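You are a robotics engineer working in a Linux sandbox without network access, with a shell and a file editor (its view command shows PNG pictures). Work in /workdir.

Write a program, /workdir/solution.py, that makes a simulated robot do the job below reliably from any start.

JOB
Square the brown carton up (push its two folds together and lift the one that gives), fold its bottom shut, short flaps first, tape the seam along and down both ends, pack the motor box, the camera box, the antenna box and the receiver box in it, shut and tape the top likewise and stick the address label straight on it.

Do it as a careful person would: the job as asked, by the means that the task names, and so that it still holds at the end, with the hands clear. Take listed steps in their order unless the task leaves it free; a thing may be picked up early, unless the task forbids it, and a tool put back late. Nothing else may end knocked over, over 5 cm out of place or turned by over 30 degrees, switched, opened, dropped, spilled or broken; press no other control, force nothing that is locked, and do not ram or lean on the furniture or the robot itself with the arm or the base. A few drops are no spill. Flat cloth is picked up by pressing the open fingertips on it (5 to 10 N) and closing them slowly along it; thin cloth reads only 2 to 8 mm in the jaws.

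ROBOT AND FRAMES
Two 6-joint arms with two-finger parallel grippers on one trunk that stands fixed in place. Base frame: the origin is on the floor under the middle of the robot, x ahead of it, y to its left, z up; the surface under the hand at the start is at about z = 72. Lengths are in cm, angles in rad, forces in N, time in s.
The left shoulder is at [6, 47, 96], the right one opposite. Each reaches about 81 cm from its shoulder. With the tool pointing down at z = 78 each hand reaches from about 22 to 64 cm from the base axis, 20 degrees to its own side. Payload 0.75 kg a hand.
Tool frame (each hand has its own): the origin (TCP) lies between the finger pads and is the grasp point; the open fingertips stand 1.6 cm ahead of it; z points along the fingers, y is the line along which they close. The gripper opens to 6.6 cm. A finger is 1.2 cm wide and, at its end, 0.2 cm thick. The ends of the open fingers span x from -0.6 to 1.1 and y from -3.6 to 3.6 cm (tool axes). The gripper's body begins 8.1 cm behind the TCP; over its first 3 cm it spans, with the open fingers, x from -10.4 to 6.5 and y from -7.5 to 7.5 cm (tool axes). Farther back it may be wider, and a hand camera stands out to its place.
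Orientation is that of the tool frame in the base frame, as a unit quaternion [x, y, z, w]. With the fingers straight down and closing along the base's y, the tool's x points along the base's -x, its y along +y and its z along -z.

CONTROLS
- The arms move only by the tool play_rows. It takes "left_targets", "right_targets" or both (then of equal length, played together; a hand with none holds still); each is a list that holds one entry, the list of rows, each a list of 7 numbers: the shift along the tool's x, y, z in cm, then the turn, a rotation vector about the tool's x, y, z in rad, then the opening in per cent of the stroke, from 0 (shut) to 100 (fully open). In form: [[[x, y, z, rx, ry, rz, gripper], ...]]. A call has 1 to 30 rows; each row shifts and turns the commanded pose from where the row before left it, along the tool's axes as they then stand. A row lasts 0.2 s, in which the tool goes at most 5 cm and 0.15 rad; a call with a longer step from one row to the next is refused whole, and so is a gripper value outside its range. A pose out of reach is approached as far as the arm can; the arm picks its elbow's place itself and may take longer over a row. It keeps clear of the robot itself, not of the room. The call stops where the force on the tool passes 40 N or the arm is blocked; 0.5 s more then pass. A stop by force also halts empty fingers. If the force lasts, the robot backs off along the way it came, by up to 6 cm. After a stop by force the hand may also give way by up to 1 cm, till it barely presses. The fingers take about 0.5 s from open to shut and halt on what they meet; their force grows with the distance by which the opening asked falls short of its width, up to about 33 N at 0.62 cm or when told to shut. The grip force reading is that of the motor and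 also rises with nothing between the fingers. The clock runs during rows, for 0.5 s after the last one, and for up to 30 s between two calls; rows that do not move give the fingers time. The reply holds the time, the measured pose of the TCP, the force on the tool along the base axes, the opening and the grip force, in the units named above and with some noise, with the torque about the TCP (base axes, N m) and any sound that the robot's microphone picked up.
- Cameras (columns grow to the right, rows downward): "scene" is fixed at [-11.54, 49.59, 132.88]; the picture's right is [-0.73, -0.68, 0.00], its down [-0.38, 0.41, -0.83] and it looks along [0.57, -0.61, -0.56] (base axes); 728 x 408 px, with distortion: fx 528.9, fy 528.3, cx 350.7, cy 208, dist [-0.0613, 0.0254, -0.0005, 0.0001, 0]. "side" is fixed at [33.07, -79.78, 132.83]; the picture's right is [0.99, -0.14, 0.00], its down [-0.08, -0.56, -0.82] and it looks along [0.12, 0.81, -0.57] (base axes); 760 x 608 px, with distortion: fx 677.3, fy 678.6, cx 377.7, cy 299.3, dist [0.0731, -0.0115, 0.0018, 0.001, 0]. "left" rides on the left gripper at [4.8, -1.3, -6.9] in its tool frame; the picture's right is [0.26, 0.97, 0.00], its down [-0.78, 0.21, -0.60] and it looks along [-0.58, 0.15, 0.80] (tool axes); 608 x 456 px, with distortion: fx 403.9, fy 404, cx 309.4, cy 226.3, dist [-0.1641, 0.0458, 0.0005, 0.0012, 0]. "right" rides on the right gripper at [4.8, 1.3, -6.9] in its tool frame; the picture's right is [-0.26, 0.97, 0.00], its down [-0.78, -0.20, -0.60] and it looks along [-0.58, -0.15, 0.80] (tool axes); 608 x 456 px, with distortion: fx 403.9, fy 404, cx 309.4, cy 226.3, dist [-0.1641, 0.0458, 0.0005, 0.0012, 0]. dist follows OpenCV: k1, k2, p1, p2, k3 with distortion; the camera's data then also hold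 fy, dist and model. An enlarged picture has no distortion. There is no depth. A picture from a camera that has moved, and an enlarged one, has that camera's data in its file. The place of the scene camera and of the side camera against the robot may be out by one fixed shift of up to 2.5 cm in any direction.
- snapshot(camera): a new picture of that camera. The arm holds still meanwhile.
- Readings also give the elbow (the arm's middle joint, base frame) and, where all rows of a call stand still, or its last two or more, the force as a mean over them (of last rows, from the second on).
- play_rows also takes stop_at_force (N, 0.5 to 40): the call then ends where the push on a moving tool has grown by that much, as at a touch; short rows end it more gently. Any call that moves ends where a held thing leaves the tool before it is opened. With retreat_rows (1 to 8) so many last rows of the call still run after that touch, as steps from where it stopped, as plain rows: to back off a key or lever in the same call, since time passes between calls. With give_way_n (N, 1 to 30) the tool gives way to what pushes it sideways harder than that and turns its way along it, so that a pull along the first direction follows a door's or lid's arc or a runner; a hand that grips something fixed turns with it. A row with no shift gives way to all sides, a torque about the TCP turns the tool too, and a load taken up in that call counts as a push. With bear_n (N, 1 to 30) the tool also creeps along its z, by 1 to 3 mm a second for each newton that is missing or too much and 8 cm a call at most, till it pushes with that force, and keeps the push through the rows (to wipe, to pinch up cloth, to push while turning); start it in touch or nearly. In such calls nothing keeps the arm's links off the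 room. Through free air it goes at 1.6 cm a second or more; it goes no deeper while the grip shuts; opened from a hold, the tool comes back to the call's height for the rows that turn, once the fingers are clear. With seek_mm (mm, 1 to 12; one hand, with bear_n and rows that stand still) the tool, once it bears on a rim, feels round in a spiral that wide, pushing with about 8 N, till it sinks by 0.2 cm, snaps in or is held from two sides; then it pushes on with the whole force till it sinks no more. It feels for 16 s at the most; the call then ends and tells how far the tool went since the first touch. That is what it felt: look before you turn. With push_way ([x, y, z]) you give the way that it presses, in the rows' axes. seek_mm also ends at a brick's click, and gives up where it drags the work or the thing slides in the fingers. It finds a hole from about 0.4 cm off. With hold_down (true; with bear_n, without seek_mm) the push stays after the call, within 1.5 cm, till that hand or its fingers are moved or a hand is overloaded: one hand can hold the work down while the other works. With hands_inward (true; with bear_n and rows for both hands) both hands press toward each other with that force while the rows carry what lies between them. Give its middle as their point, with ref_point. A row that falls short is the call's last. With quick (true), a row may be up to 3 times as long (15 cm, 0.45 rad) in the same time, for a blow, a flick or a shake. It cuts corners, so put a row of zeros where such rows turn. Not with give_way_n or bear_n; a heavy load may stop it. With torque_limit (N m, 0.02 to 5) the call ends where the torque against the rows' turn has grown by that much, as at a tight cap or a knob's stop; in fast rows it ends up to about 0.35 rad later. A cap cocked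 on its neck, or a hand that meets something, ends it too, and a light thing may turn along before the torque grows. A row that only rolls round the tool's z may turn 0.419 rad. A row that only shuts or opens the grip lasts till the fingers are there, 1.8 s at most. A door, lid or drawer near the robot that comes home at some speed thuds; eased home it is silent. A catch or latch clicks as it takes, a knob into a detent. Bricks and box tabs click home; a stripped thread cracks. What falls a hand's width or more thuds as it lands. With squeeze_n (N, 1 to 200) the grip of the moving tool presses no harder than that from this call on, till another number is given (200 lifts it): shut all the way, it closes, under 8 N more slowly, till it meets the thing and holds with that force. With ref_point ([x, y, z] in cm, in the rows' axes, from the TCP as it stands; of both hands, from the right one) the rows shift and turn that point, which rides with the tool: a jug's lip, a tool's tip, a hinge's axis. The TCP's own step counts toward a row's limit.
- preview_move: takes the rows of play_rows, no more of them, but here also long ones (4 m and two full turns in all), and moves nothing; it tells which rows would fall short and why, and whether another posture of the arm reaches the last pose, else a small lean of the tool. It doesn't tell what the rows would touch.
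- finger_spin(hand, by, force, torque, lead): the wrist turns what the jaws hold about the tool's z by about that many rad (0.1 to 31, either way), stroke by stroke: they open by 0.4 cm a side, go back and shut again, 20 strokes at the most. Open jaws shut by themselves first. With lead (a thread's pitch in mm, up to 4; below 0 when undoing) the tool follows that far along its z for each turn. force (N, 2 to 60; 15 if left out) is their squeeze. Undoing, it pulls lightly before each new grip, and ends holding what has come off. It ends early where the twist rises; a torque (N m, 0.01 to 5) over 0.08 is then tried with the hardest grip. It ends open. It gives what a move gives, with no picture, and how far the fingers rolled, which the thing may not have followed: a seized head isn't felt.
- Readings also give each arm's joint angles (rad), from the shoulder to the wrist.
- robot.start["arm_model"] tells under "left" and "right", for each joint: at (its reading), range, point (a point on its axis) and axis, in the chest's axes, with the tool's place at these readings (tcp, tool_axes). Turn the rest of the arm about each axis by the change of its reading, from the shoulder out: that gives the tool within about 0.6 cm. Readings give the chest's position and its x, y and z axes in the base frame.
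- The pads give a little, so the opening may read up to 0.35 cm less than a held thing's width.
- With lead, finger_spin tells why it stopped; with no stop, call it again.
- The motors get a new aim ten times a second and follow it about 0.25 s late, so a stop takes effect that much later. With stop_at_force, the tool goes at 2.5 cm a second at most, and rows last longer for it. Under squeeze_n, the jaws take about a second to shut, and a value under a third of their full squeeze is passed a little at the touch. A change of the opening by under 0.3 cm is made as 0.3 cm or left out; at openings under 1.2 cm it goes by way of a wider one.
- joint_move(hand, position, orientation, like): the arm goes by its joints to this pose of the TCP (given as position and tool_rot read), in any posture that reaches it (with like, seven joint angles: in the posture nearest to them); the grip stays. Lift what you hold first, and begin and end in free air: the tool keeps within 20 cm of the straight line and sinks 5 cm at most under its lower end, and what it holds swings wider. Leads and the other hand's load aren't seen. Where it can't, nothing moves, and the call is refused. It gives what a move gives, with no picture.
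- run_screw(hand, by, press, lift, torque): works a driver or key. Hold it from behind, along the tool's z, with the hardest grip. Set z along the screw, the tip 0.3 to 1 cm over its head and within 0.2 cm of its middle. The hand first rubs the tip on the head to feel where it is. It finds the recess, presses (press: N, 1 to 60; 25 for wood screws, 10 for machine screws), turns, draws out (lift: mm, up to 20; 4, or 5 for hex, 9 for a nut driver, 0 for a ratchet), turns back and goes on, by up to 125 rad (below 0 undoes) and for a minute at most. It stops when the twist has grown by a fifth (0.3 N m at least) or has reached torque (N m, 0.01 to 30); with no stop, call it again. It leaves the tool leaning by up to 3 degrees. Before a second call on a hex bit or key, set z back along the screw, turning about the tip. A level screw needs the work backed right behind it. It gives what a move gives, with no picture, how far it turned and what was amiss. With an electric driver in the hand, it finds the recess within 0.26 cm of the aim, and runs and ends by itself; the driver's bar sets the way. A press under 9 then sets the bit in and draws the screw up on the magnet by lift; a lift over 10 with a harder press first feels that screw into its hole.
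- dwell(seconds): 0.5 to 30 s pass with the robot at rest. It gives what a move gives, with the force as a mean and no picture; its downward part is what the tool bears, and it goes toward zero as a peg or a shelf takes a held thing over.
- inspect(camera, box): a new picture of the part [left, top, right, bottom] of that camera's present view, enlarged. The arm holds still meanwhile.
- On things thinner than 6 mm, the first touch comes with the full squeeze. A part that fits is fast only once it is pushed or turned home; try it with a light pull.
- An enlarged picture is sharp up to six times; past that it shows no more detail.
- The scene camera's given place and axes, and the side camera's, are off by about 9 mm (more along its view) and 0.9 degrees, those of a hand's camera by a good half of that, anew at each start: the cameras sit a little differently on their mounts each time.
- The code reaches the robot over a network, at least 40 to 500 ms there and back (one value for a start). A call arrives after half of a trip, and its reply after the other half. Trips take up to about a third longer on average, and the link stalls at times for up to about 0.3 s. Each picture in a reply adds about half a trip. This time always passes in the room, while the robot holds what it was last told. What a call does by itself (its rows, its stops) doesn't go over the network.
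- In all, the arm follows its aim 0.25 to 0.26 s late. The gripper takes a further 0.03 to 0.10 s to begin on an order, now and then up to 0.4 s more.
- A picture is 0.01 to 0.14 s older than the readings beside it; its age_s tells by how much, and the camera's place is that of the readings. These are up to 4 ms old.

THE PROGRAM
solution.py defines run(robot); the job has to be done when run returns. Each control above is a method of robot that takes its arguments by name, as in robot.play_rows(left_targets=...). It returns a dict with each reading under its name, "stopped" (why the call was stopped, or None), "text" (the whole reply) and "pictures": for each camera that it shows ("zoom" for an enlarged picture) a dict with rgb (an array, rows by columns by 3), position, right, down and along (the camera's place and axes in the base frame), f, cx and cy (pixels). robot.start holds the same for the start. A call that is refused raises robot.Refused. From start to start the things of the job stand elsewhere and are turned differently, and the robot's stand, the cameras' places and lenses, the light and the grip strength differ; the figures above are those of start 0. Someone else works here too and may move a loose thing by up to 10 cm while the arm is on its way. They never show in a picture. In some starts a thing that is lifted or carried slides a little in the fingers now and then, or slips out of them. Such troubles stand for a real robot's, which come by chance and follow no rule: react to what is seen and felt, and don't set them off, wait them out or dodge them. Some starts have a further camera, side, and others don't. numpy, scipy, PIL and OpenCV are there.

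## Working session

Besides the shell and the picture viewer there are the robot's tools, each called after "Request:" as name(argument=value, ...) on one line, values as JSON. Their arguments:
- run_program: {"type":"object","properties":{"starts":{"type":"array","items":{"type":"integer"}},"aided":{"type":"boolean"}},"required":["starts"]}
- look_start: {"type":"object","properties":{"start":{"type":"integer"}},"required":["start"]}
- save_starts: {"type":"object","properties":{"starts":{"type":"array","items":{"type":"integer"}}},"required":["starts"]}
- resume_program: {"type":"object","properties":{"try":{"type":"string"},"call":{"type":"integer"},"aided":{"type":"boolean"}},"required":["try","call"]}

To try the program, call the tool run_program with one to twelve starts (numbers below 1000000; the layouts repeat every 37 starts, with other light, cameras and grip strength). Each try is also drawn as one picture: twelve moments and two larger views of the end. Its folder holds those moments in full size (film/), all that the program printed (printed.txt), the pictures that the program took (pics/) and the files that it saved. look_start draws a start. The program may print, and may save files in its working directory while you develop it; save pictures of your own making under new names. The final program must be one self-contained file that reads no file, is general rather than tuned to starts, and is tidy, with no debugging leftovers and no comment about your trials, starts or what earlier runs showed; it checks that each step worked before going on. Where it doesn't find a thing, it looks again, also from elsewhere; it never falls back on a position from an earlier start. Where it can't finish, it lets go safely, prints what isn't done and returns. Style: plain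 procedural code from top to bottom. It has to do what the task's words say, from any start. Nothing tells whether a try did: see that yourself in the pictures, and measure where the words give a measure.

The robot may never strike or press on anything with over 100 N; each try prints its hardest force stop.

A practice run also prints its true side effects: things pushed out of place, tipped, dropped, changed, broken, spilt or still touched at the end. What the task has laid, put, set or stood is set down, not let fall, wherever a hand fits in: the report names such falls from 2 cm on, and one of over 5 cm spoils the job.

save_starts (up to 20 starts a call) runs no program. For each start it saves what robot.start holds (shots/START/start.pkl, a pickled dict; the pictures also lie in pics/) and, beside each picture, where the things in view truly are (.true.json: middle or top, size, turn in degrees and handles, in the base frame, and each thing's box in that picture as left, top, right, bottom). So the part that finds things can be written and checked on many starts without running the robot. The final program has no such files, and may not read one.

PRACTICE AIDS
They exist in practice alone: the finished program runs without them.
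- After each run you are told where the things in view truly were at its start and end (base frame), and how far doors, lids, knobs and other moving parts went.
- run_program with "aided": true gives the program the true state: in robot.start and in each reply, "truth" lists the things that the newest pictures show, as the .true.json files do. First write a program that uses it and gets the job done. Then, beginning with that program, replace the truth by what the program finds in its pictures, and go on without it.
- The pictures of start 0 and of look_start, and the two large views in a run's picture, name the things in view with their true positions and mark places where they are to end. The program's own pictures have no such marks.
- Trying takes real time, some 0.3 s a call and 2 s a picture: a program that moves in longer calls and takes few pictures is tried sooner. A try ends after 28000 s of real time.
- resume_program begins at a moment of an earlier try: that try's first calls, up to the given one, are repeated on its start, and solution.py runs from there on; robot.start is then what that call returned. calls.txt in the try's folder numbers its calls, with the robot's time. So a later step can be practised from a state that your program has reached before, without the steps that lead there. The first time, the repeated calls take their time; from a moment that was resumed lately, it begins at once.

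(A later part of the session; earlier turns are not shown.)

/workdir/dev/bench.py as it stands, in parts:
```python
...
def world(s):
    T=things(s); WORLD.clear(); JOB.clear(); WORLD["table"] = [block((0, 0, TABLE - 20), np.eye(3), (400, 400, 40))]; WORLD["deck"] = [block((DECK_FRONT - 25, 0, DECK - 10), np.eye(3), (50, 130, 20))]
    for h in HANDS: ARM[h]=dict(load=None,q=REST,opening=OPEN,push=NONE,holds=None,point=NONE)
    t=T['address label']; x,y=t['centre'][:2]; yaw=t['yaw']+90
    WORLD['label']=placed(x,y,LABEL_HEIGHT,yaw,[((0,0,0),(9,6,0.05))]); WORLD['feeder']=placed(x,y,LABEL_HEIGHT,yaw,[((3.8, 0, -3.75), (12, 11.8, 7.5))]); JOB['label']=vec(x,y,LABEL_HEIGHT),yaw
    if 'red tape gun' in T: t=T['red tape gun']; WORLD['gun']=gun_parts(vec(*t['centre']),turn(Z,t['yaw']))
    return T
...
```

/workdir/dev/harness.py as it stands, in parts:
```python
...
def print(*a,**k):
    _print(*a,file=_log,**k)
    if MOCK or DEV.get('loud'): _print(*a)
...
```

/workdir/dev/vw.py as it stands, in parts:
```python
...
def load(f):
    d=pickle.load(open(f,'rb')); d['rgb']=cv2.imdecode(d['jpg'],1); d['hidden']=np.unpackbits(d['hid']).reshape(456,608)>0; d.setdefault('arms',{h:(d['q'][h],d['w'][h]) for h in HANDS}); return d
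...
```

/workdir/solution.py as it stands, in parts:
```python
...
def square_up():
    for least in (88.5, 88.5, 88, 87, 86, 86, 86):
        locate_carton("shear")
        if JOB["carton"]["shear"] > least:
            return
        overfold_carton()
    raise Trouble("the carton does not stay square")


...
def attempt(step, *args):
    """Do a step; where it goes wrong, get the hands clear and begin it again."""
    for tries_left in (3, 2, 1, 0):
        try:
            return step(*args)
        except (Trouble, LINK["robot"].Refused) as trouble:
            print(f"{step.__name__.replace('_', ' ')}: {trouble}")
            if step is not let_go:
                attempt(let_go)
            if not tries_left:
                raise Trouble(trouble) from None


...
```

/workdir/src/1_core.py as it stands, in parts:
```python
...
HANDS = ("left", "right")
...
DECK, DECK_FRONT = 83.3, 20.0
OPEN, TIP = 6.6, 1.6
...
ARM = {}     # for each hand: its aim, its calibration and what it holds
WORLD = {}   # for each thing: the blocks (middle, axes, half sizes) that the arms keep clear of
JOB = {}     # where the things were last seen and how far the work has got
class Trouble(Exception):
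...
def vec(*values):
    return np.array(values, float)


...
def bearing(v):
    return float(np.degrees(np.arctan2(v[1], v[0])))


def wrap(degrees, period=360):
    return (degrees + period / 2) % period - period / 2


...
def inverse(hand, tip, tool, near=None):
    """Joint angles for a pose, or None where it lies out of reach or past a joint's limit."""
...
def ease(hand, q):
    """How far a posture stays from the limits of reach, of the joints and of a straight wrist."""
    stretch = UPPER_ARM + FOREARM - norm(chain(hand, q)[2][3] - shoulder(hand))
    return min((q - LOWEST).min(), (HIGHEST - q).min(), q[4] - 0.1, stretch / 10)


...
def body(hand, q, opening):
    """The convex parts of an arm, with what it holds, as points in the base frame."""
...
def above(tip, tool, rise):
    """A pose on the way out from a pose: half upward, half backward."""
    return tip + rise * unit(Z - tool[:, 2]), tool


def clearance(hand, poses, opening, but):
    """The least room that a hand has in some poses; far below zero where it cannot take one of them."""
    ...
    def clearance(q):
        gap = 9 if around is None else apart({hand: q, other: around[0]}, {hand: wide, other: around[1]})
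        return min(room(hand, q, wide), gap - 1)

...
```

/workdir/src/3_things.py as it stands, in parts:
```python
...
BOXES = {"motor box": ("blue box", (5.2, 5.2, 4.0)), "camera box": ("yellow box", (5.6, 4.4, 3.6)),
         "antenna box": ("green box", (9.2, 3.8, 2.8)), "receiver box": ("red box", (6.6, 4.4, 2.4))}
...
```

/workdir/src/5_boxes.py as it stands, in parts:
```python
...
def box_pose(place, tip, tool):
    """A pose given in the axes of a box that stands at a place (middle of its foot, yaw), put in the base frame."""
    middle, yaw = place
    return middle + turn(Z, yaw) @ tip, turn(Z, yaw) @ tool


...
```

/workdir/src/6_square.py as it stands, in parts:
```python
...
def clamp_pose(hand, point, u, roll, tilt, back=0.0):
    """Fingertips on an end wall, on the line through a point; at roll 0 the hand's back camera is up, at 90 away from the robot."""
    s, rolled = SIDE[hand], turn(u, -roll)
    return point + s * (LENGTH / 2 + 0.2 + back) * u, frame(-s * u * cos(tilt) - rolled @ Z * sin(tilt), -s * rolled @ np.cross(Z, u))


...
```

```bash
cd /workdir; cut -c1-170 runs/125_start10/log.txt; cat dev/sc.py
```

```text
     666.9 carton  x 37.6 y -10.1 yaw -93.9 err [ 0.1 -0.4  0.1] yaw -1.9 q=0.87 cpu 0.9
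   film 361 [45.2, -10.2, 84.6] 88.0 90 S 89.0 l [38.7  3.1 81.4] e[ 0.1 -0.3  0.2] r [ 36.6 -23.4  81.3] e[-0.1  0.3  0.2]
   film 365 [45.2, -10.2, 84.6] 88.0 90 S 89.0 l [38.5  2.3 81.1] e[ 0.   0.2 -0.1] r [ 37.  -22.4  81.2] e[ 0.2 -0.1  0. ]
   film 367 [45.1, -10.3, 84.6] 88.0 90 S 89.0 l [37.5  1.1 81.1] e[-0.9 -0.5 -0.1] r [ 36.7 -21.4  81.2] e[-0.1  0.5  0. ]
   film 369 [45.1, -10.3, 84.6] 88.0 90 S 89.0 l [37.6  1.1 81.1] e[-0.9 -0.6 -0.1] r [ 36.8 -21.4  81.2] e[-0.1  0.5  0. ]
   film 371 [44.9, -10.4, 85.7] 88.0 89 S 89.0 l [37.3  1.  82.2] e[-1.1 -0.6 -0.5] r [ 36.4 -21.4  82.3] e[-0.4  0.5 -0.4]
   span 22.37672586949266
   film 373 [44.8, -10.5, 89.7] 87.0 90 S 89.0 l [37.4  0.9 86.2] e[-1.  -0.7 -0.4] r [ 36.4 -21.5  86.4] e[-0.4  0.4 -0.3]
   film 375 [44.6, -10.6, 93.7] 87.0 90 S 89.0 l [37.3  0.8 90.3] e[-1.2 -0.8 -0.4] r [ 36.2 -21.5  90.3] e[-0.6  0.4 -0.4]
   film 377 [45.0, -10.6, 93.6] 88.0 80 S 89.0 l [37.2  0.9 91.4] e[-1.2 -0.7 -0.6] r [ 36.3 -21.5  91.6] e[-0.6  0.4 -0.4]
   film 379 [45.2, -10.5, 91.5] 88.0 66 S 89.0 l [37.1  1.  91.5] e[-1.1 -0.7 -0.5] r [ 36.3 -21.4  91.7] e[-0.5  0.4 -0.3]
   film 381 [44.3, -10.1, 88.2] 90.0 44 S 89.0 l [37.1  1.1 91.5] e[-1.1 -0.6 -0.5] r [ 36.3 -21.4  91.7] e[-0.5  0.4 -0.3]
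   film 383 [42.8, -10.0, 86.1] 91.0 27 S 89.0 l [37.1  1.1 91.5] e[-1.  -0.6 -0.5] r [ 36.3 -21.4  91.9] e[-0.6  0.4 -0.1]
   film 385 [41.2, -9.9, 84.7] 91.0 13 S 89.0 l [37.   1.2 91.5] e[-0.9 -0.5 -0.5] r [ 36.5 -21.4  91.8] e[-0.5  0.4 -0.2]
   film 387 [39.3, -9.8, 83.7] 91.0 2 S 89.0 l [36.8  1.2 91.4] e[-1.  -0.5 -0.6] r [ 36.4 -21.4  91.8] e[-0.5  0.4 -0.2]
   film 389 [37.3, -9.9, 83.2] 90.0 15 S 89.0 l [36.8  1.1 91.3] e[-0.9 -0.6 -0.7] r [ 36.4 -21.4  91.8] e[-0.5  0.4 -0.2]
   film 391 [35.2, -9.9, 83.2] 90.0 28 S 89.0 l [36.7  1.2 91.4] e[-0.9 -0.6 -0.6] r [ 36.5 -21.4  91.8] e[-0.5  0.4 -0.2]
   film 393 [37.2, -9.9, 81.3] 91.0 17 S 89.0 l [36.6  1.1 91.5] e[-0.8 -0.6 -0.5] r [ 36.6 -21.4  91.8] e[-0.4  0.4 -0.2]
   film 395 [39.3, -9.9, 79.8] 91.0 4 S 89.0 l [36.5  1.1 91.5] e[-0.9 -0.6 -0.5] r [ 36.5 -21.4  91.8] e[-0.4  0.4 -0.2]
   film 397 [37.6, -9.9, 79.1] 91.0 11 S 89.0 l [36.3  1.2 91.4] e[-0.9 -0.6 -0.6] r [ 36.5 -21.4  91.8] e[-0.4  0.4 -0.2]
   film 399 [36.4, -10.0, 78.5] 91.0 13 S 89.0 l [36.1  1.1 91.4] e[-1.1 -0.7 -0.6] r [ 36.6 -21.3  91.7] e[-0.4  0.4 -0.3]
   film 401 [39.8, -9.9, 77.6] 92.0 8 S 89.0 l [36.   1.1 91.4] e[-1.  -0.7 -0.6] r [ 36.6 -21.3  91.8] e[-0.4  0.5 -0.2]
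   film 403 [39.6, -9.7, 73.7] 92.0 6 S 89.0 l [36.   1.1 87.8] e[-1.  -0.7  0. ] r [ 36.7 -21.3  87.7] e[-0.3  0.5 -0.1]
   film 405 [38.6, -10.0, 72.2] 91.0 0 S 89.0 l [36.4  1.2 84.2] e[-0.6 -0.6  0.6] r [ 36.9 -21.4  83.8] e[-0.1  0.4  0.2]
   film 407 [38.7, -10.0, 72.2] 91.0 0 S 89.0 l [36.5  1.1 82.8] e[-0.5 -0.6  0.6] r [ 37.  -21.4  82.4] e[0.  0.3 0.2]
   span 22.580598571890413
   film 409 [38.6, -10.0, 72.2] 91.0 0 S 89.0 l [36.4  1.2 81.5] e[-0.6 -0.6  0.5] r [ 36.9 -21.4  81.1] e[-0.1  0.4  0.1]
   film 411 [38.7, -10.0, 72.2] 91.0 0 S 89.0 l [36.5  1.2 81.2] e[-0.5 -0.6  0.2] r [ 37.  -21.4  80.8] e[-0.   0.3 -0.2]
   film 413 [38.7, -10.0, 72.2] 91.0 0 S 89.0 l [37.1  2.2 80.9] e[ 0.1 -0.  -0.1] r [ 37.1 -22.2  80.8] e[ 0.1 -0.  -0.2]
   film 415 [38.7, -10.0, 72.2] 91.0 0 S 89.0 l [37.1  3.1 80.7] e[ 0.1  0.  -0.3] r [ 36.9 -23.1  80.6] e[-0.1 -0.1 -0.4]
   film 417 [38.7, -10.0, 72.2] 91.0 0 S 89.0 l [37.   5.  85.7] e[-0.  -0.1 -0.3] r [ 36.8 -25.2  85.7] e[-0.2 -0.1 -0.3]
   carton [38.7, -10.0, 72.2] 91.0 0 Bt=-0.6 Ft~2 Lt=1.1 Rt=0.6
CHECKPOINT pack_box1 call 417 t=712.1 real=499
#!/usr/bin/env python3
"sc.py RUN [first [count]] : the run's spy pictures, cropped"
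import sys,glob,cv2,numpy as np,os
fs=sorted(glob.glob(glob.glob('/workdir/runs/'+sys.argv[1]+'*')[0]+'/pics/*_s*.png'),key=lambda f:int(os.path.basename(f).split('_')[0])); a=[int(x) for x in sys.argv[2:]]+[0,6][len(sys.argv)-2:]
ims=[]
for f in fs[a[0]:][:a[1]]:
    im=cv2.imread(f); im=im[20:380,170:590] if 'scene' in f else cv2.resize(im[60:600,60:690],(420,360)); im=(255*(im/255.)**0.75).astype('u1'); cv2.putText(im,os.path.basename(f)[:-4],(4,14),0,0.5,(0,255,255),1); ims.append(im)
n=min(len(ims),3 if len(ims)!=4 else 2); ims+=[ims[0]*0]*(-len(ims)%n)
cv2.imwrite('/workdir/v/a.jpg',np.vstack([np.hstack(ims[i:i+n]) for i in range(0,len(ims),n)]),[cv2.IMWRITE_JPEG_QUALITY,88])
```

```bash
cd /workdir/dev; python3 sc.py 125_start10 11 9
```

```text
(no output)
```

View /workdir/v/a.jpg

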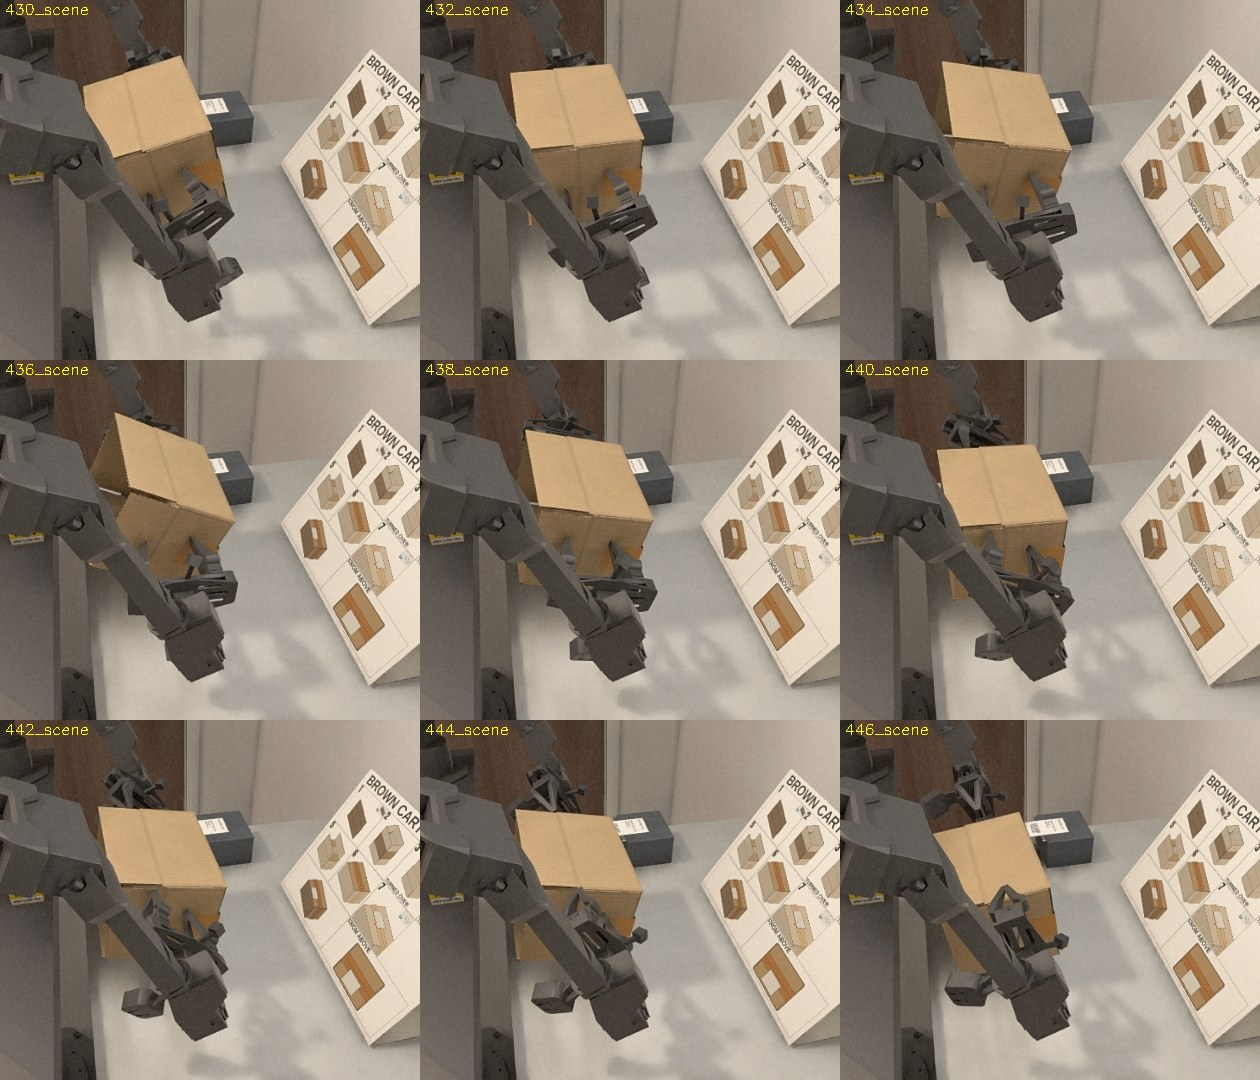

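```bash
cd /workdir; FILM="overfold_carton:4" dev/r 124_start21/ck_stand_up1.pkl fold_flaps1; sed -i 's/for least in (88.5, 88.5, 88, 87, 86, 86, 86):/for least in (88.5,):/; s/for tries_left in (3, 2, 1, 0):/for tries_left in (0,):/' solution.py; W=160 dev/lg 124_start21 | sed -n 20,30p
```

```text
14:15:42
129.6 motor box err [-0.1 0.3] yaw -0.1 q=0.77 
CHECKPOINT open_up1 call 85 t=149.7 real=243
154.5 flat carton err [0.1 0.5] yaw 0.8 q=0.98 
carton [39.3, -18.8, 72.2] -91.0 0 Bb~0 Fb=0 Lb=0 Rb=-0
CHECKPOINT stand_up1 call 101 t=180.8 real=269
185.4 carton x 39.3 y -18.7 yaw -90.7 S28 err [-0. -0. -0.1] yaw 0.3 q=0.96
219.8 carton NOT FOUND x 37.2 y -32.4 yaw -86.1 S78 err [-0. -0.7 -0. ] yaw 0.9 q=0.99
225.4 carton x 37.2 y -32.2 yaw -87.1 S79 err [-0. -0.5 -0. ] yaw -0.1 q=0.96
250.9 carton x 37.6 y -34.4 yaw -86.4 S93 err [ 0.1 0. -0. ] yaw 0.6 q=0.96
TROUBLE 258.2 call 133 stand_up:1420 > roll_carton:1388 > move:413 a straight move leaves the arm's reach
stand up: a straight move leaves the arm's reach
```

Request:
resume_program(try="124_start21", call=101, aided=true)

```text
start 21: the program ran to its end; ended at 210 s after 27 calls; force stops 1, the hardest at 40 N; side effects: ct motor is still touched; ct camera is still touched; ct antenna is still touched; ct receiver is still touched; picture: runs/126_start21/film.png
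truly, at the start (base frame, cm): brown carton middle [38.9, -20.4, 72.2], turned -91.0 degrees; motor box middle [49.1, 8.8, 74.0], turned -63.0 degrees; brown carton inside top [34.5, -20.3, 79.8], turned -91.0 degrees; camera box middle [33.3, 1.4, 73.8], turned -22.0 degrees; antenna box middle [49.3, -2.2, 73.4], turned 86.0 degrees; receiver box middle [41.0, -2.5, 73.2], turned -82.0 degrees; address label middle [57.7, 4.6, 79.5], turned -74.0 degrees; brown carton back top flap middle [47.6, -35.5, 73.1], turned to 0.0 degrees (shut 90.0, open 0.0); brown carton back wall middle [38.7, -35.4, 73.1], turned to 178.0 degrees (shut 90.0, open 0.0); brown carton right top flap middle [47.2, -39.0, 72.4], turned to -0.0 degrees (shut 90.0, open 0.0); brown carton front top flap middle [47.8, -20.5, 72.2], turned to 0.0 degrees (shut 90.0, open 0.0); brown carton right wall middle [38.7, -38.9, 72.4], turned to 2.0 degrees (shut 90.0, open 0.0); brown carton left top flap middle [47.5, -17.0, 72.8], turned to 0.0 degrees (shut 90.0, open 0.0); brown carton left wall middle [39.0, -16.9, 72.8], turned to 2.0 degrees (shut 90.0, open 0.0); brown carton back bottom flap middle [29.8, -35.2, 73.1], turned to 0.0 degrees (shut 90.0, open 0.0); brown carton right bottom flap middle [30.2, -38.7, 72.4], turned to -0.0 degrees (shut 90.0, open 0.0)
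truly, at the end (base frame, cm): brown carton middle [40.1, -13.7, 72.2], turned -92.0 degrees; motor box middle [13.7, 4.6, 85.3], turned 89.0 degrees; brown carton inside top [35.6, -13.5, 79.8], turned -92.0 degrees; camera box middle [13.7, -5.2, 85.1], turned -1.0 degrees; antenna box middle [4.6, 4.8, 84.7], turned -180.0 degrees; receiver box middle [4.0, -4.8, 84.5], turned 0.0 degrees; address label middle [57.7, 4.6, 79.5], turned -74.0 degrees; brown carton left wall middle [40.3, -7.9, 77.8], turned to 44.7 degrees (shut 90.0, open 0.0); brown carton left top flap middle [48.8, -8.2, 77.8], turned to 0.0 degrees (shut 90.0, open 0.0); brown carton left bottom flap middle [31.8, -7.6, 77.8], turned to 0.0 degrees (shut 90.0, open 0.0); brown carton back wall middle [39.6, -24.4, 83.1], turned to 135.4 degrees (shut 90.0, open 0.0); brown carton front top flap middle [48.9, -14.1, 72.2], turned to 0.2 degrees (shut 90.0, open 0.0); brown carton front bottom flap middle [31.2, -13.3, 72.2], turned to 0.0 degrees (shut 90.0, open 0.0); brown carton back bottom flap middle [30.8, -24.0, 83.1], turned to 0.0 degrees (shut 90.0, open 0.0); brown carton back top flap middle [48.5, -24.7, 83.1], turned to 0.0 degrees (shut 90.0, open 0.0); brown carton right wall middle [39.4, -30.2, 77.5], turned to 44.6 degrees (shut 90.0, open 0.0)
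truly, parts that move: brown carton back top flap turns from 90 (shut) to 0 (open) degrees: 0 at the start, 0 to 0 on the way, 0 at the end; brown carton back wall turns from 90 (shut) to 0 (open) degrees: 178 at the start, 78.5 to 178 on the way, 135.4 at the end; brown carton right top flap turns from 90 (shut) to 0 (open) degrees: -0 at the start, -0 to -0 on the way, -0 at the end; brown carton front top flap turns from 90 (shut) to 0 (open) degrees: 0 at the start, 0 to 0.2 on the way, 0.2 at the end; brown carton right wall turns from 90 (shut) to 0 (open) degrees: 2 at the start, 2 to 101.5 on the way, 44.6 at the end; brown carton left top flap turns from 90 (shut) to 0 (open) degrees: 0 at the start, 0 to 0 on the way, 0 at the end; brown carton left wall turns from 90 (shut) to 0 (open) degrees: 2 at the start, 2 to 101.5 on the way, 44.7 at the end; brown carton back bottom flap turns from 90 (shut) to 0 (open) degrees: 0 at the start, 0 to 0 on the way, 0 at the end
END stand_up1 t 210.2 calls 128 real 129 
 stand_up1@124 square_up>g>overfold_carton: stopped in row 3 (right hand): the force on the tool passed
```

```bash
cd /workdir; cut -c1-150 runs/126_start21/log.txt | head -50
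```

```text
     185.4 carton  x 39.4 y -18.7 yaw -91.0 S28 err [ 0.1 -0.  -0.1] yaw 0.0 q=0.96 cpu 0.3
   film 108 [39.3, -18.8, 72.2] -91.0 0 S 23.7 l [39.1 -6.8 73.7] e[-0.5 -0.   0.1] r [ 39.1 -43.3  80.7] e[0.1 0.2 0.3]
   film 111 [39.3, -18.8, 72.2] -91.0 0 S 23.7 l [39.7 -6.9 72.4] e[ 0.1 -0.1  0.2] r [ 38.9 -42.8  79.5] e[-0.  -0.   0.1]
   film 113 [39.3, -18.8, 72.2] -91.0 0 S 26.2 l [40.4 -6.8 72.4] e[ 0.8 -0.   0.3] r [ 39.3 -40.6  80. ] e[ 0.3 -0.5 -0. ]
   film 115 [39.3, -18.8, 72.2] -91.0 0 S 37.3 l [40.6 -6.8 72.4] e[1.  0.  0.3] r [ 39.2 -39.1  82.5] e[ 0.2 -0.7  0.1]
   film 117 [39.3, -18.8, 72.2] -91.0 0 S 49.9 l [40.7 -6.7 72.4] e[1.1 0.1 0.3] r [ 39.4 -36.8  84.9] e[ 0.3 -0.6  0.4]
   film 119 [39.3, -18.8, 72.2] -91.0 0 S 62.8 l [40.7 -6.7 72.4] e[1.1 0.1 0.3] r [ 39.4 -34.1  86.7] e[ 0.3 -0.5  0.7]
   film 121 [39.3, -18.8, 72.2] -91.0 0 S 78.6 l [40.7 -6.7 72.4] e[1.1 0.1 0.3] r [ 39.5 -30.4  88.1] e[0.3 0.3 1.1]
   film 123 [39.6, -18.0, 72.3] -90.0 1 S 92.8 l [40.7 -6.7 72.4] e[1.1 0.1 0.3] r [ 39.4 -26.7  88.4] e[0.2 1.  1. ]
      204.2 STOP stopped in row 3 (right hand): the force on the tool passed its limit at 40 N (the readings are from after the stop); the commanded p
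TROUBLE 204.2 call 124 stand_up:1417 > square_up:1353 > g:2231 > overfold_carton:1325 > raise_carton:1314 > move:414 > play:2223 > play:376 stopped in
   at t=204.2 l p=[40.9 -6.6 72.4] p-aim=[0. 0. 0.] lag=[0 0 0 0 0 0] F=[2. 0. 0.] w=0.0
   at t=204.2 r p=[ 39.6 -25.8  88.4] p-aim=[0. 0. 0.] lag=[0 0 0 0 0 0] F=[ 2. -1.  5.] w=3.58
stand up: stopped in row 3 (right hand): the force on the tool passed its limit at 40 N (the readings are from after the stop); the commanded pose is 
   carton [40.1, -13.7, 72.2] -92.0 0 Bb=0 Fb=0 Lb=0 Rb~-0
Stopped, because stopped in row 3 (right hand): the force on the tool passed its limit at 40 N (the readings are from after the stop); the commanded p
CHECKPOINT end call 128 t=210.2 real=129
```

```bash
cd /workdir/dev; python3 sc.py 126_start21 5 4; cat /workdir/runs/124_start21/calls.txt | sed -n 100,122p | cut -c1-150
```

```text
100 180.0 s play_rows
101 180.8 s play_rows
102 185.4 s play_rows
103 185.5 s snapshot
104 185.6 s snapshot
105 190.2 s play_rows
106 191.1 s play_rows
107 192.2 s play_rows
108 193.1 s play_rows
109 193.8 s play_rows
110 195.0 s play_rows
111 201.2 s play_rows
112 202.1 s play_rows
113 203.9 s play_rows
114 210.5 s play_rows
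115 217.1 s play_rows
116 219.8 s play_rows
117 219.9 s snapshot
118 220.0 s snapshot
119 224.7 s play_rows
120 225.4 s play_rows
121 225.5 s snapshot
122 225.6 s snapshot
```

View /workdir/v/a.jpg

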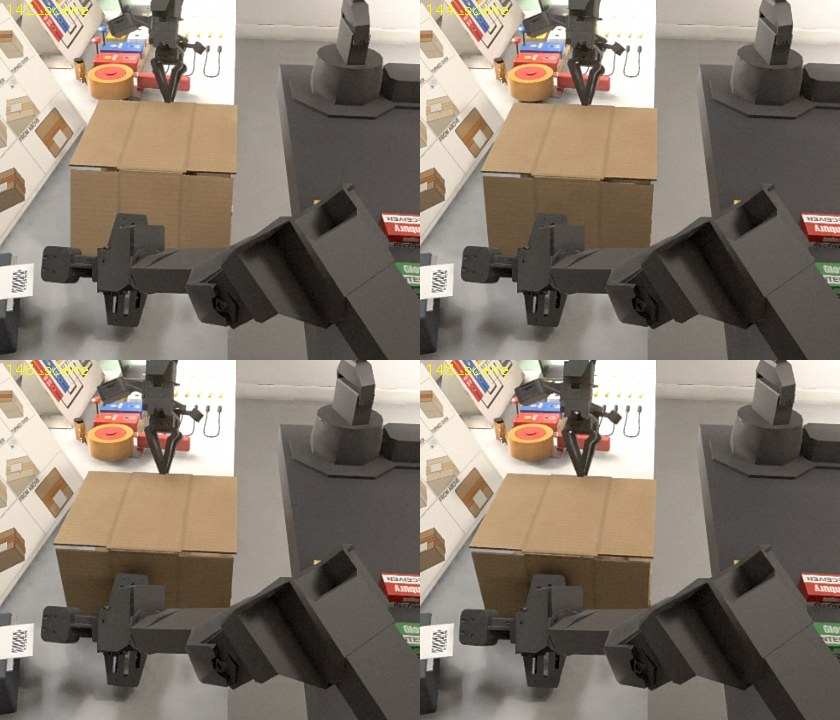

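```bash
cd /workdir; cat dev/sh.py; python3 dev/sh.py 124_start* 117_start* 2>&1 | head; cd runs; python3 ../dev/sh.py 124_start* 117_start* 2>&1 | cut -c1-200 | head -40
```

```text
import pickle,glob,sys,os
for run in sys.argv[1:]:
    d=glob.glob('/workdir/runs/%s*'%run)[0]; out=[]
    for f in sorted(glob.glob(d+'/ck_*.pkl'),key=os.path.getmtime):
        c=pickle.load(open(f,'rb')); T=c['T']; w=[t for n,t in T.items() if n.endswith(('right wall','left wall'))]
        if w: out.append((c['n'],'%s %.1f'%(os.path.basename(f)[3:-4],max(w,key=lambda t:t['at'])['now'])))
    print(run,', '.join(o for _,o in sorted(out)[5:]))
124_start* end 2.0
117_start* open_up1 2.0, stand_up1 25.2, fold_flaps1 87.6, tape_half1 88.1, tape_half2 88.2, turn_over1 90.8, pack_box1 90.8, pack_box2 90.8, pack_box3 90.8, pack_box4 90.8, fold_flaps2 90.8, tape_half3 90.5, tape_half4 90.4, stick_label1 90.3, end 90.3
124_start10 open_up1 2.0, stand_up1 25.7, fold_flaps1 85.3, tape_half1 87.8, tape_half2 87.8, turn_over1 89.0, pack_box1 89.0, end 89.0
124_start12 end 2.0
124_start15 end 2.0
124_start17 open_up1 2.0, stand_up1 22.9, fold_flaps1 87.6, tape_half1 88.3, tape_half2 88.4, turn_over1 89.0, pack_box1 89.0, pack_box2 89.0, pack_box3 89.0, pack_box4 89.0, fold_flaps2 89.0, tape_ha
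124_start20 open_up1 2.0, stand_up1 25.8, end 92.4
124_start21 open_up1 2.0, stand_up1 23.7, end 92.6
124_start23 open_up1 2.0, stand_up1 23.8, fold_flaps1 84.0, tape_half1 87.7, tape_half2 87.9, turn_over1 89.2, pack_box1 89.2, pack_box2 89.2, pack_box3 89.2, pack_box4 89.2, fold_flaps2 89.2, tape_ha
124_start24 open_up1 2.0, stand_up1 23.5, fold_flaps1 87.8, tape_half1 88.1, tape_half2 88.1, turn_over1 91.6, pack_box1 91.5, end 91.5
124_start27 open_up1 2.0, stand_up1 23.0, fold_flaps1 88.2, tape_half1 87.8, tape_half2 87.9, turn_over1 88.7, pack_box1 88.7, pack_box2 88.7, pack_box3 88.7, pack_box4 88.7, fold_flaps2 88.7, tape_ha
124_start28 open_up1 2.0, stand_up1 23.3, fold_flaps1 89.0, tape_half1 88.0, tape_half2 88.1, turn_over1 88.9, pack_box1 88.9, pack_box2 88.9, pack_box3 88.9, pack_box4 88.9, fold_flaps2 88.9, tape_ha
124_start31 end 2.0
124_start33 end 2.0
117_start1 open_up1 2.0, stand_up1 25.2, fold_flaps1 87.6, tape_half1 88.1, tape_half2 88.2, turn_over1 90.8, pack_box1 90.8, pack_box2 90.8, pack_box3 90.8, pack_box4 90.8, fold_flaps2 90.8, tape_hal
117_start2 open_up1 2.0, stand_up1 24.5, fold_flaps1 87.2, end 64.4
117_start3 open_up1 2.0, stand_up1 23.7, fold_flaps1 90.1, tape_half1 87.8, tape_half2 88.0, end 89.4
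117_start5 open_up1 2.0, stand_up1 25.1, fold_flaps1 92.0, tape_half1 87.7, tape_half2 88.0, turn_over1 88.4, pack_box1 88.4, pack_box2 88.4, pack_box3 88.4, pack_box4 88.4, fold_flaps2 88.4, tape_hal
117_start7 open_up1 2.0, stand_up1 24.1, fold_flaps1 93.7, end 68.9
117_start9 open_up1 2.0, stand_up1 23.8, fold_flaps1 87.1, tape_half1 88.6, tape_half2 88.8, turn_over1 89.2, pack_box1 89.2, pack_box2 89.2, pack_box3 89.2, pack_box4 89.2, fold_flaps2 89.2, tape_hal
```

```bash
cd /workdir/runs; for d in 124_start* 117_start*; do echo -n "$d: "; awk '/CHECKPOINT stand_up1/{f=1} /CHECKPOINT fold_flaps1/{f=0} f' $d/log.txt | grep -o "y -[0-9.]* yaw [-0-9.]* S[0-9]*" | awk '{printf "%s/%s  ", $2,$5}'; echo; done
```

```text
124_start10: -14.0/S25  -13.3/S89  
124_start12: 
124_start15: 
124_start17: -6.7/S24  -6.5/S90  
124_start20: -11.8/S28  -26.9/S77  -26.9/S94  -26.7/S93  -26.6/S92  -26.6/S92  
124_start21: -18.7/S28  -32.4/S78  -32.2/S79  -34.4/S93  -35.0/S77  
124_start23: -12.9/S27  -12.4/S85  -12.4/S85  -12.4/S85  -12.4/S85  -12.4/S85  -12.4/S85  -12.4/S85  -12.4/S85  -24.9/S74  -24.4/S92  
124_start24: -7.3/S22  -6.2/S89  
124_start27: -17.1/S25  -17.0/S89  
124_start28: -7.1/S25  -6.8/S90  
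124_start31: 
124_start33: 
117_start1: -7.2/S26  -8.7/S90  
117_start2: -12.3/S25  -14.7/S91  
117_start3: -10.5/S26  -10.5/S90  
117_start5: -13.0/S27  -28.3/S77  -28.1/S94  -28.2/S93  
117_start7: -15.3/S25  -14.8/S89  
117_start9: -6.9/S24  -7.1/S91  
```

```bash
cd /workdir; cat dev/bench.py; cat dev/ld.py; cat dev/mock.py
```

```text
from ld import *
def world(s):
    T=things(s); WORLD.clear(); JOB.clear(); WORLD["table"] = [block((0, 0, TABLE - 20), np.eye(3), (400, 400, 40))]; WORLD["deck"] = [block((DECK_FRONT - 25, 0, DECK - 10), np.eye(3), (50, 130, 20))]
    for h in HANDS: ARM[h]=dict(load=None,q=REST,opening=OPEN,push=NONE,holds=None,point=NONE)
    t=T['address label']; x,y=t['centre'][:2]; yaw=t['yaw']+90
    WORLD['label']=placed(x,y,LABEL_HEIGHT,yaw,[((0,0,0),(9,6,0.05))]); WORLD['feeder']=placed(x,y,LABEL_HEIGHT,yaw,[((3.8, 0, -3.75), (12, 11.8, 7.5))]); JOB['label']=vec(x,y,LABEL_HEIGHT),yaw
    if 'red tape gun' in T: t=T['red tape gun']; WORLD['gun']=gun_parts(vec(*t['centre']),turn(Z,t['yaw']))
    return T
if __name__=='__main__':
    B={}
    for s in range(37): world(s); choose_bench(); B.setdefault(tuple(JOB['bench'][:2].astype(int).tolist()),[]).append(s)
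    print(B)
"load the sources as one namespace: from ld import *"
import glob,pickle,json,sys,time
for _f in sorted(glob.glob('/workdir/src/[0-9]*.py')): exec(compile(open(_f).read(),_f,'exec'),globals())
np.set_printoptions(precision=2,suppress=True,linewidth=200)
def things(s):
    T={}
    for f in sorted(glob.glob(f'/workdir/shots/{s}/pics/*.true.json')):
        for t in json.load(open(f))['things']: T[t['name']]=t
    return T
class Still:
    def __init__(s,r): s.start=r
    def snapshot(s,camera): return s.start
def plates(c):
    out=[]
    for f in carton_faces(c):
        a,b=f[1]-f[0],f[3]-f[0]; ax=np.column_stack([unit(a),unit(b),unit(np.cross(a,b))]); out.append(block(f.mean(0),ax,(norm(a),norm(b),0.36)))
    return out
PN=['Nw','Nf','Nu','Rw','Rf','Ru','Fw','Ff','Fu','Lw','Lf','Lu']; BN=['f-','f+','rail','lens','D405','wrist','arm','load']
def touch(hand,tip,tool,opening,c,skip=1.5):
    ARM.setdefault(hand,dict(load=None)); q=inverse(hand,tip,tool)
    if q is None: return 'None'
    best=[]
    for n,part in zip(BN,body(hand,q,opening)):
        if n[0]=='f': part=part[(tip-part)@tool[:,2]>skip]
        best+=[(distance(part,p).min(),n,m) for p,m in zip(plates(c),PN)]
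    f=min(b for b in best if b[1][0]=='f'); r=min(b for b in best if b[1][0]!='f')
    return 'e%.2f q6 %.1f %s/%s %.1f %s/%s %.1f'%(ease(hand,q),q[5],f[1],f[2],f[0],r[1],r[2],r[0])
def report(tag,stage,c,skip=1.5):
    qs={h:inverse(h,*stage[h][:2]) for h in stage}
    t=[touch(h,*stage[h][:2],stage[h][2] or 0,c,skip) for h in stage]
    print(tag,' | '.join(t),'| apart %.1f'%apart(qs,{h:stage[h][2] or 0 for h in HANDS}) if len(qs)==2 and all(q is not None for q in qs.values()) else '')
def CART(x=39.5,y=-10,yaw=-90,**k): return {**dict(x=x,y=y,yaw=yaw,lying=False,shear=90,**UNFOLDED),**k}
#!/usr/bin/env python3
"kinematic dry run of solution.py: mock.py START [ck.pkl]"
import sys,os,runpy,pickle,json,glob,copy,numpy as np
from scipy.spatial.transform import Rotation as Rot
sys.path.insert(0,'/workdir/dev'); import lib1 as L
s=sys.argv[1]; os.makedirs('/tmp/mock',exist_ok=True); os.chdir('/tmp/mock')
class Refused(Exception): pass
class Robot:
    Refused=Refused
    def __init__(s_):
        s_.start=pickle.load(open(f'/workdir/shots/{s}/start.pkl','rb'))
        s_.r={k:v for k,v in s_.start.items() if k not in('pictures','truth')}; s_.r['pictures']={}; s_.r['text']=''; s_.n=0
        if len(sys.argv)>2: s_.r=pickle.load(open('/workdir/runs/'+sys.argv[2],'rb'))['reply']; s_.r.pop('truth',0); s_.start={**s_.start,**s_.r,'pictures':s_.start['pictures']}
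        s_.P={h:L.read_pose(h,s_.r) for h in L.HANDS}
    def play_rows(s_,**kw):
        r=s_.r=copy.deepcopy(s_.r); s_.n+=1; r['stopped']=None
        for h in L.HANDS:
            rows=kw.get(h+'_targets')
            if not rows: continue
            p,R=s_.P[h]; q=L.joints(h,r); assert len(rows[0])<=30
            for x in rows[0]:
                x=np.array(x); assert np.linalg.norm(x[:3])<=5 and np.linalg.norm(x[3:6])<=0.15,x
                p=p+R@x[:3]; R=R@Rot.from_rotvec(x[3:6]).as_matrix(); q2=L.ik(h,p,R,q)
                if q2 is None: print('MOCK: out of reach',h,p); continue
                if np.abs(q2-q).max()>0.45: print('MOCK: joint jump',h,q,q2)
                q=q2
            s_.P[h]=(p,R); r[h+'_position']=list(p); r[h+'_tool_rot']=list(Rot.from_matrix(R).as_quat()); r[h+'_joint angles']=list(np.insert(q,2,0)); r[h+'_width']=x[6]*.066
            n=len(rows[0])
        r['time_s']=round(r['time_s']+0.2*n+0.7,1); return r
    def snapshot(s_,camera): return dict(text='',stopped=None,pictures={camera:s_.start['pictures'].get(camera)})
    def dwell(s_,seconds): return s_.r
R=Robot(); runpy.run_path('/workdir/solution.py')['run'](R); print('MOCK OK',R.n,'calls',R.r['time_s'],'s')
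```

```bash
cd /workdir/dev; cat > t1.py <<'E'
from bench import *
world(0); del WORLD['label'],WORLD['feeder']; WORLD.pop('gun',0)
u=-Y
for bench in ((39.5,-10),(37,-17),(41,-8)):
  print(bench)
  for hand in HANDS:
    for r0,t0,t1 in ((0,15,-35),(0,0,-35),(15,10,-35),(30,0,-35),(45,0,-35),(60,0,-30),(75,0,0)):
        out=[]
        for k,z in [(0,84.65),*[(k,90) for k in np.linspace(0,1,7)],(1,77.7)]:
            p=clamp_pose(hand,vec(*bench,z),u,r0+180*k,t0+(t1-t0)*k); q=inverse(hand,*p)
            out.append('  -- ' if q is None else '%5.2f'%ease(hand,q))
        lo=min(b[:,2].min() for b in body(hand,q,OPEN)) if q is not None else 0
        print(' ',hand,r0,t0,t1,*out,'low %.1f'%lo, q)
E
python3 t1.py
```

```text
(39.5, -10)
  left 0 15 -35  0.50  0.64  0.54  0.51  0.56  0.62  0.53  0.61  0.46 low 74.1 [0.69 0.76 1.72 1.66 0.69 0.85]
  left 0 0 -35  0.33  0.42  0.47  0.49  0.49  0.50  0.47  0.61  0.46 low 74.1 [0.69 0.76 1.72 1.66 0.69 0.85]
  left 15 10 -35  0.44  0.58  0.51  0.52  0.60  0.71  0.56  0.67  0.40 low 73.6 [0.65 0.82 1.59 1.45 0.85 1.23]
  left 30 0 -35  0.36  0.51  0.50  0.56  0.64  0.61  0.65  0.58  0.31 low 73.5 [0.61 0.91 1.45 1.36 1.03 1.53]
  left 45 0 -35  0.36  0.51  0.52  0.59  0.69  0.64  0.66  0.48  0.21 low 73.5 [0.58 1.01 1.31 1.33 1.21 1.78]
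  left 60 0 -30  0.36  0.51  0.53  0.60  0.67  0.68  0.59  0.41  0.13 low 72.7 [0.56 1.1  1.27 1.46 1.33 1.91]
  left 75 0 0  0.36  0.51  0.51  0.51  0.51  0.51  0.51  0.51  0.15 low 69.9 [0.62 1.07 1.66 2.15 1.34 1.65]
  right 0 15 -35  0.35  0.50  0.68  0.62  0.67  0.74  0.78  0.90  0.62 low 74.1 [0.23 0.6  2.11 1.48 0.93 0.53]
  right 0 0 -35  0.20  0.32  0.58  0.60  0.70  0.68  0.77  0.90  0.62 low 74.1 [0.23 0.6  2.11 1.48 0.93 0.53]
  right 15 10 -35  0.56  0.72  0.64  0.64  0.73  0.76  0.87  0.89  0.56 low 73.6 [0.21 0.66 1.98 1.29 1.05 0.9 ]
  right 30 0 -35  0.45  0.63  0.62  0.68  0.75  0.80  0.93  0.79  0.48 low 73.5 [0.19 0.75 1.84 1.17 1.2  1.2 ]
  right 45 0 -35  0.45  0.63  0.64  0.72  0.78  0.88  0.86  0.68  0.38 low 73.5 [0.18 0.84 1.71 1.11 1.37 1.46]
  right 60 0 -30  0.45  0.63  0.65  0.73  0.83  0.85  0.77  0.60  0.28 low 72.7 [0.16 0.94 1.65 1.18 1.51 1.63]
  right 75 0 0  0.45  0.63  0.63  0.63  0.63  0.63  0.63  0.63  0.22 low 69.9 [0.11 1.   1.97 1.68 1.55 1.48]
(37, -17)
  left 0 15 -35  0.45  0.58  0.49  0.46  0.50  0.45  0.40  0.51  0.40 low 74.1 [0.84 0.82 1.56 1.67 0.58 0.98]
  left 0 0 -35  0.31  0.42  0.42  0.44  0.32  0.31  0.33  0.51  0.40 low 74.1 [0.84 0.82 1.56 1.67 0.58 0.98]
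  left 15 10 -35  0.39  0.53  0.46  0.47  0.52  0.58  0.43  0.59  0.33 low 73.6 [0.79 0.89 1.44 1.47 0.75 1.36]
  left 30 0 -35  0.31  0.46  0.45  0.50  0.47  0.48  0.53  0.50  0.25 low 73.5 [0.75 0.97 1.31 1.39 0.94 1.65]
  left 45 0 -35  0.31  0.46  0.47  0.54  0.62  0.51  0.59  0.40  0.15 low 73.5 [0.72 1.08 1.16 1.38 1.12 1.89]
  left 60 0 -30  0.31  0.46  0.48  0.54  0.61  0.61  0.52  0.35  0.07 low 72.7 [0.7  1.16 1.13 1.52 1.23 2.01]
  left 75 0 0  0.31  0.46  0.46  0.46  0.46  0.46  0.46  0.46  0.12 low 69.9 [0.78 1.11 1.54 2.29 1.23 1.67]
  right 0 15 -35  0.27  0.43  0.66  0.59  0.65  0.63  0.67  0.87  0.67 low 74.1 [0.02 0.56 2.24 1.36 0.99 0.41]
  right 0 0 -35  0.13  0.26  0.53  0.54  0.63  0.57  0.65  0.87  0.67 low 74.1 [0.02 0.56 2.24 1.36 0.99 0.41]
  right 15 10 -35  0.50  0.65  0.61  0.60  0.69  0.65  0.75  0.94  0.61 low 73.6 [0.02 0.61 2.11 1.18 1.1  0.78]
  right 30 0 -35  0.48  0.59  0.58  0.65  0.64  0.69  0.86  0.79  0.53 low 73.5 [0.02 0.69 1.98 1.06 1.24 1.08]
  right 45 0 -35  0.48  0.59  0.60  0.70  0.68  0.76  0.90  0.64  0.43 low 73.5 [0.02 0.79 1.86 1.   1.4  1.34]
  right 60 0 -30  0.48  0.59  0.62  0.73  0.74  0.85  0.77  0.54  0.32 low 72.7 [-0.01  0.9   1.79  1.04  1.54  1.51]
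  right 75 0 0  0.48  0.59  0.59  0.59  0.59  0.59  0.59  0.59  0.24 low 69.9 [-0.1   0.99  2.06  1.47  1.58  1.4 ]
(41, -8)
  left 0 15 -35  0.50  0.64  0.54  0.50  0.56  0.68  0.57  0.65  0.46 low 74.1 [0.63 0.76 1.72 1.61 0.72 0.85]
  left 0 0 -35  0.35  0.44  0.47  0.49  0.56  0.58  0.51  0.65  0.46 low 74.1 [0.63 0.76 1.72 1.61 0.72 0.85]
  left 15 10 -35  0.44  0.58  0.51  0.52  0.60  0.71  0.60  0.66  0.40 low 73.6 [0.59 0.82 1.59 1.41 0.88 1.23]
  left 30 0 -35  0.36  0.50  0.50  0.56  0.67  0.65  0.70  0.57  0.31 low 73.5 [0.56 0.91 1.44 1.32 1.06 1.52]
  left 45 0 -35  0.36  0.50  0.52  0.59  0.69  0.69  0.66  0.47  0.21 low 73.5 [0.53 1.02 1.3  1.3  1.24 1.77]
  left 60 0 -30  0.36  0.50  0.53  0.60  0.67  0.68  0.58  0.41  0.12 low 72.7 [0.51 1.1  1.25 1.42 1.36 1.92]
  left 75 0 0  0.36  0.50  0.50  0.50  0.50  0.50  0.50  0.50  0.15 low 69.9 [0.56 1.07 1.66 2.09 1.36 1.67]
  right 0 15 -35  0.39  0.54  0.65  0.60  0.65  0.80  0.86  0.88  0.59 low 74.1 [0.27 0.63 2.03 1.48 0.91 0.59]
  right 0 0 -35  0.25  0.36  0.56  0.58  0.68  0.76  0.80  0.88  0.59 low 74.1 [0.27 0.63 2.03 1.48 0.91 0.59]
  right 15 10 -35  0.53  0.69  0.61  0.61  0.70  0.83  0.88  0.84  0.53 low 73.6 [0.25 0.69 1.9  1.29 1.04 0.96]
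  right 30 0 -35  0.43  0.60  0.59  0.66  0.79  0.87  0.89  0.74  0.44 low 73.5 [0.23 0.78 1.76 1.18 1.2  1.26]
  right 45 0 -35  0.43  0.60  0.61  0.70  0.82  0.88  0.82  0.64  0.34 low 73.5 [0.22 0.88 1.62 1.13 1.37 1.52]
  right 60 0 -30  0.43  0.60  0.63  0.71  0.79  0.81  0.72  0.55  0.24 low 72.7 [0.19 0.98 1.56 1.21 1.51 1.69]
  right 75 0 0  0.43  0.60  0.60  0.60  0.60  0.60  0.60  0.60  0.21 low 69.9 [0.17 1.01 1.9  1.73 1.53 1.54]
```

```bash
cd /workdir/dev; cat > t2.py <<'E'
from ld import *
for s in (12,15,31,33):
    c=pickle.load(open(f'/workdir/runs/124_start{s}/ck_end.pkl','rb')); ARM.update(c['ARM']); WORLD.clear(); WORLD.update(c['WORLD']); JOB.update(c['JOB'])
    hand=[h for h in HANDS if ARM[h]['holds']][0]; name,tip,tool,opening=ARM[hand]['holds']
    print(s,hand,name,'tip',tip,'z',tool[:,2],'x',tool[:,0],opening,{n:JOB[n][0].round() for n in BOXES if n!=name})
    for x in (3.5,13.5):
      for y in (-14.4,-4.8,4.8):
        out=[]
        for yaw in range(0,360,45):
            place=vec(x,y,DECK),yaw; poses=[above(*box_pose(place,tip,tool),r) for r in (0,6)]
            out.append('%3d:%5.1f'%(wrap(bearing(poses[0][1][:,2])),clearance(hand,poses,opening,('deck',))))
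        print('  ',x,y,*out)
E
python3 t2.py
```

```text
12 right receiver box tip [-1.16  0.    0.95] z [ 0.74  0.   -0.67] x [-0.67  0.   -0.74] 6.6 {'motor box': array([14.,  5., 83.]), 'camera box': array([14., -5., 83.]), 'antenna box': array([ 4.,  5., 83.])}
   3.5 -14.4   0:-99.0  45:-99.0  90:-99.0 135:  6.2 -180:  1.6 -135: -1.1 -90:-99.0 -45:-99.0
   3.5 -4.8   0:-99.0  45:-99.0  90:-99.0 135: -0.8 -180: -0.8 -135: -1.4 -90:-99.0 -45:-99.0
   3.5 4.8   0:-99.0  45:-99.0  90:-99.0 135: -1.2 -180: -1.2 -135:-99.0 -90:-99.0 -45:-99.0
   13.5 -14.4   0:-99.0  45:-99.0  90:  4.1 135:  3.5 -180:  2.7 -135: -0.8 -90:-99.0 -45: -0.8
   13.5 -4.8   0:-99.0  45:-99.0  90: -1.2 135: -1.2 -180: -1.2 -135:-99.0 -90:-99.0 -45: -1.2
   13.5 4.8   0:-99.0  45: -1.6  90: -1.6 135: -1.6 -180: -1.6 -135:-99.0 -90:-99.0 -45:-99.0
15 left receiver box tip [2.45 0.   1.54] z [ 0.55  0.36 -0.76] x [-0.78 -0.12 -0.62] 6.6 {'motor box': array([14.,  5., 83.]), 'camera box': array([14., -5., 83.]), 'antenna box': array([ 4.,  5., 83.])}
   3.5 -14.4  33:-99.0  78:-99.0 123:-99.0 168:-99.0 -146:  1.2 -101:  4.8 -56:-99.0 -11:-99.0
   3.5 -4.8  33:-99.0  78:-99.0 123:-99.0 168:  0.2 -146:  0.4 -101:  1.0 -56:-99.0 -11:-99.0
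   3.5 4.8  33:-99.0  78: -1.2 123:-99.0 168: -1.2 -146: -1.2 -101:-99.0 -56:-99.0 -11:-99.0
   13.5 -14.4  33:-99.0  78:-99.0 123:-99.0 168:-99.0 -146: -0.2 -101:  0.2 -56:  1.4 -11:-99.0
   13.5 -4.8  33:-99.0  78:-99.0 123:-99.0 168: -1.2 -146: -1.2 -101: -1.2 -56: -1.2 -11: -1.2
   13.5 4.8  33: -1.6  78: -1.6 123:-99.0 168: -1.6 -146: -1.6 -101: -1.6 -56: -1.6 -11: -1.6
31 right antenna box tip [-2.46  0.    0.95] z [ 0.74  0.   -0.67] x [-0.67  0.   -0.74] 6.199999999999999 {'motor box': array([14.,  5., 83.]), 'camera box': array([14., -5., 83.]), 'receiver box': array([ 4., -5., 83.])}
   3.5 -14.4   0:-99.0  45:-99.0  90:-99.0 135:  2.8 -180:  1.7 -135: -1.5 -90:-99.0 -45:-99.0
   3.5 -4.8   0:-99.0  45:-99.0  90:-99.0 135: -0.9 -180: -0.3 -135:-99.0 -90:-99.0 -45:-99.0
   3.5 4.8   0:-99.0  45:-99.0  90:-99.0 135: -1.5 -180: -0.4 -135:-99.0 -90:-99.0 -45:-99.0
   13.5 -14.4   0:-99.0  45:-99.0  90:  2.8 135:  2.8 -180:  3.0 -135: -1.1 -90:-99.0 -45: -1.1
   13.5 -4.8   0:-99.0  45:-99.0  90: -0.9 135: -0.9 -180: -0.8 -135:-99.0 -90:-99.0 -45: -1.1
   13.5 4.8   0:-99.0  45:-99.0  90: -1.2 135: -1.3 -180: -1.2 -135:-99.0 -90:-99.0 -45:-99.0
33 left receiver box tip [1.16 0.   0.95] z [-0.74  0.   -0.67] x [ 0.67  0.   -0.74] 6.6 {'motor box': array([14.,  5., 83.]), 'camera box': array([14., -5., 83.]), 'antenna box': array([ 4.,  5., 83.])}
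   3.5 -14.4 -180:-99.0 -135: -1.2 -90:-99.0 -45:-99.0   0:-99.0  45:-99.0  90:-99.0 135:-99.0
   3.5 -4.8 -180: -0.8 -135: -1.4 -90:-99.0 -45:-99.0   0:-99.0  45:-99.0  90:-99.0 135:-99.0
   3.5 4.8 -180: -1.2 -135: -1.2 -90:-99.0 -45:-99.0   0:-99.0  45:-99.0  90:-99.0 135: -1.2
   13.5 -14.4 -180:-99.0 -135: -0.8 -90:-99.0 -45: -0.8   0:-99.0  45:-99.0  90:-99.0 135:-99.0
   13.5 -4.8 -180: -1.2 -135: -1.2 -90: -1.2 -45: -1.2   0:-99.0  45:-99.0  90:-99.0 135:-99.0
   13.5 4.8 -180: -1.6 -135: -1.6 -90: -1.6 -45:-99.0   0:-99.0  45: -1.6  90:-99.0 135:-99.0
```

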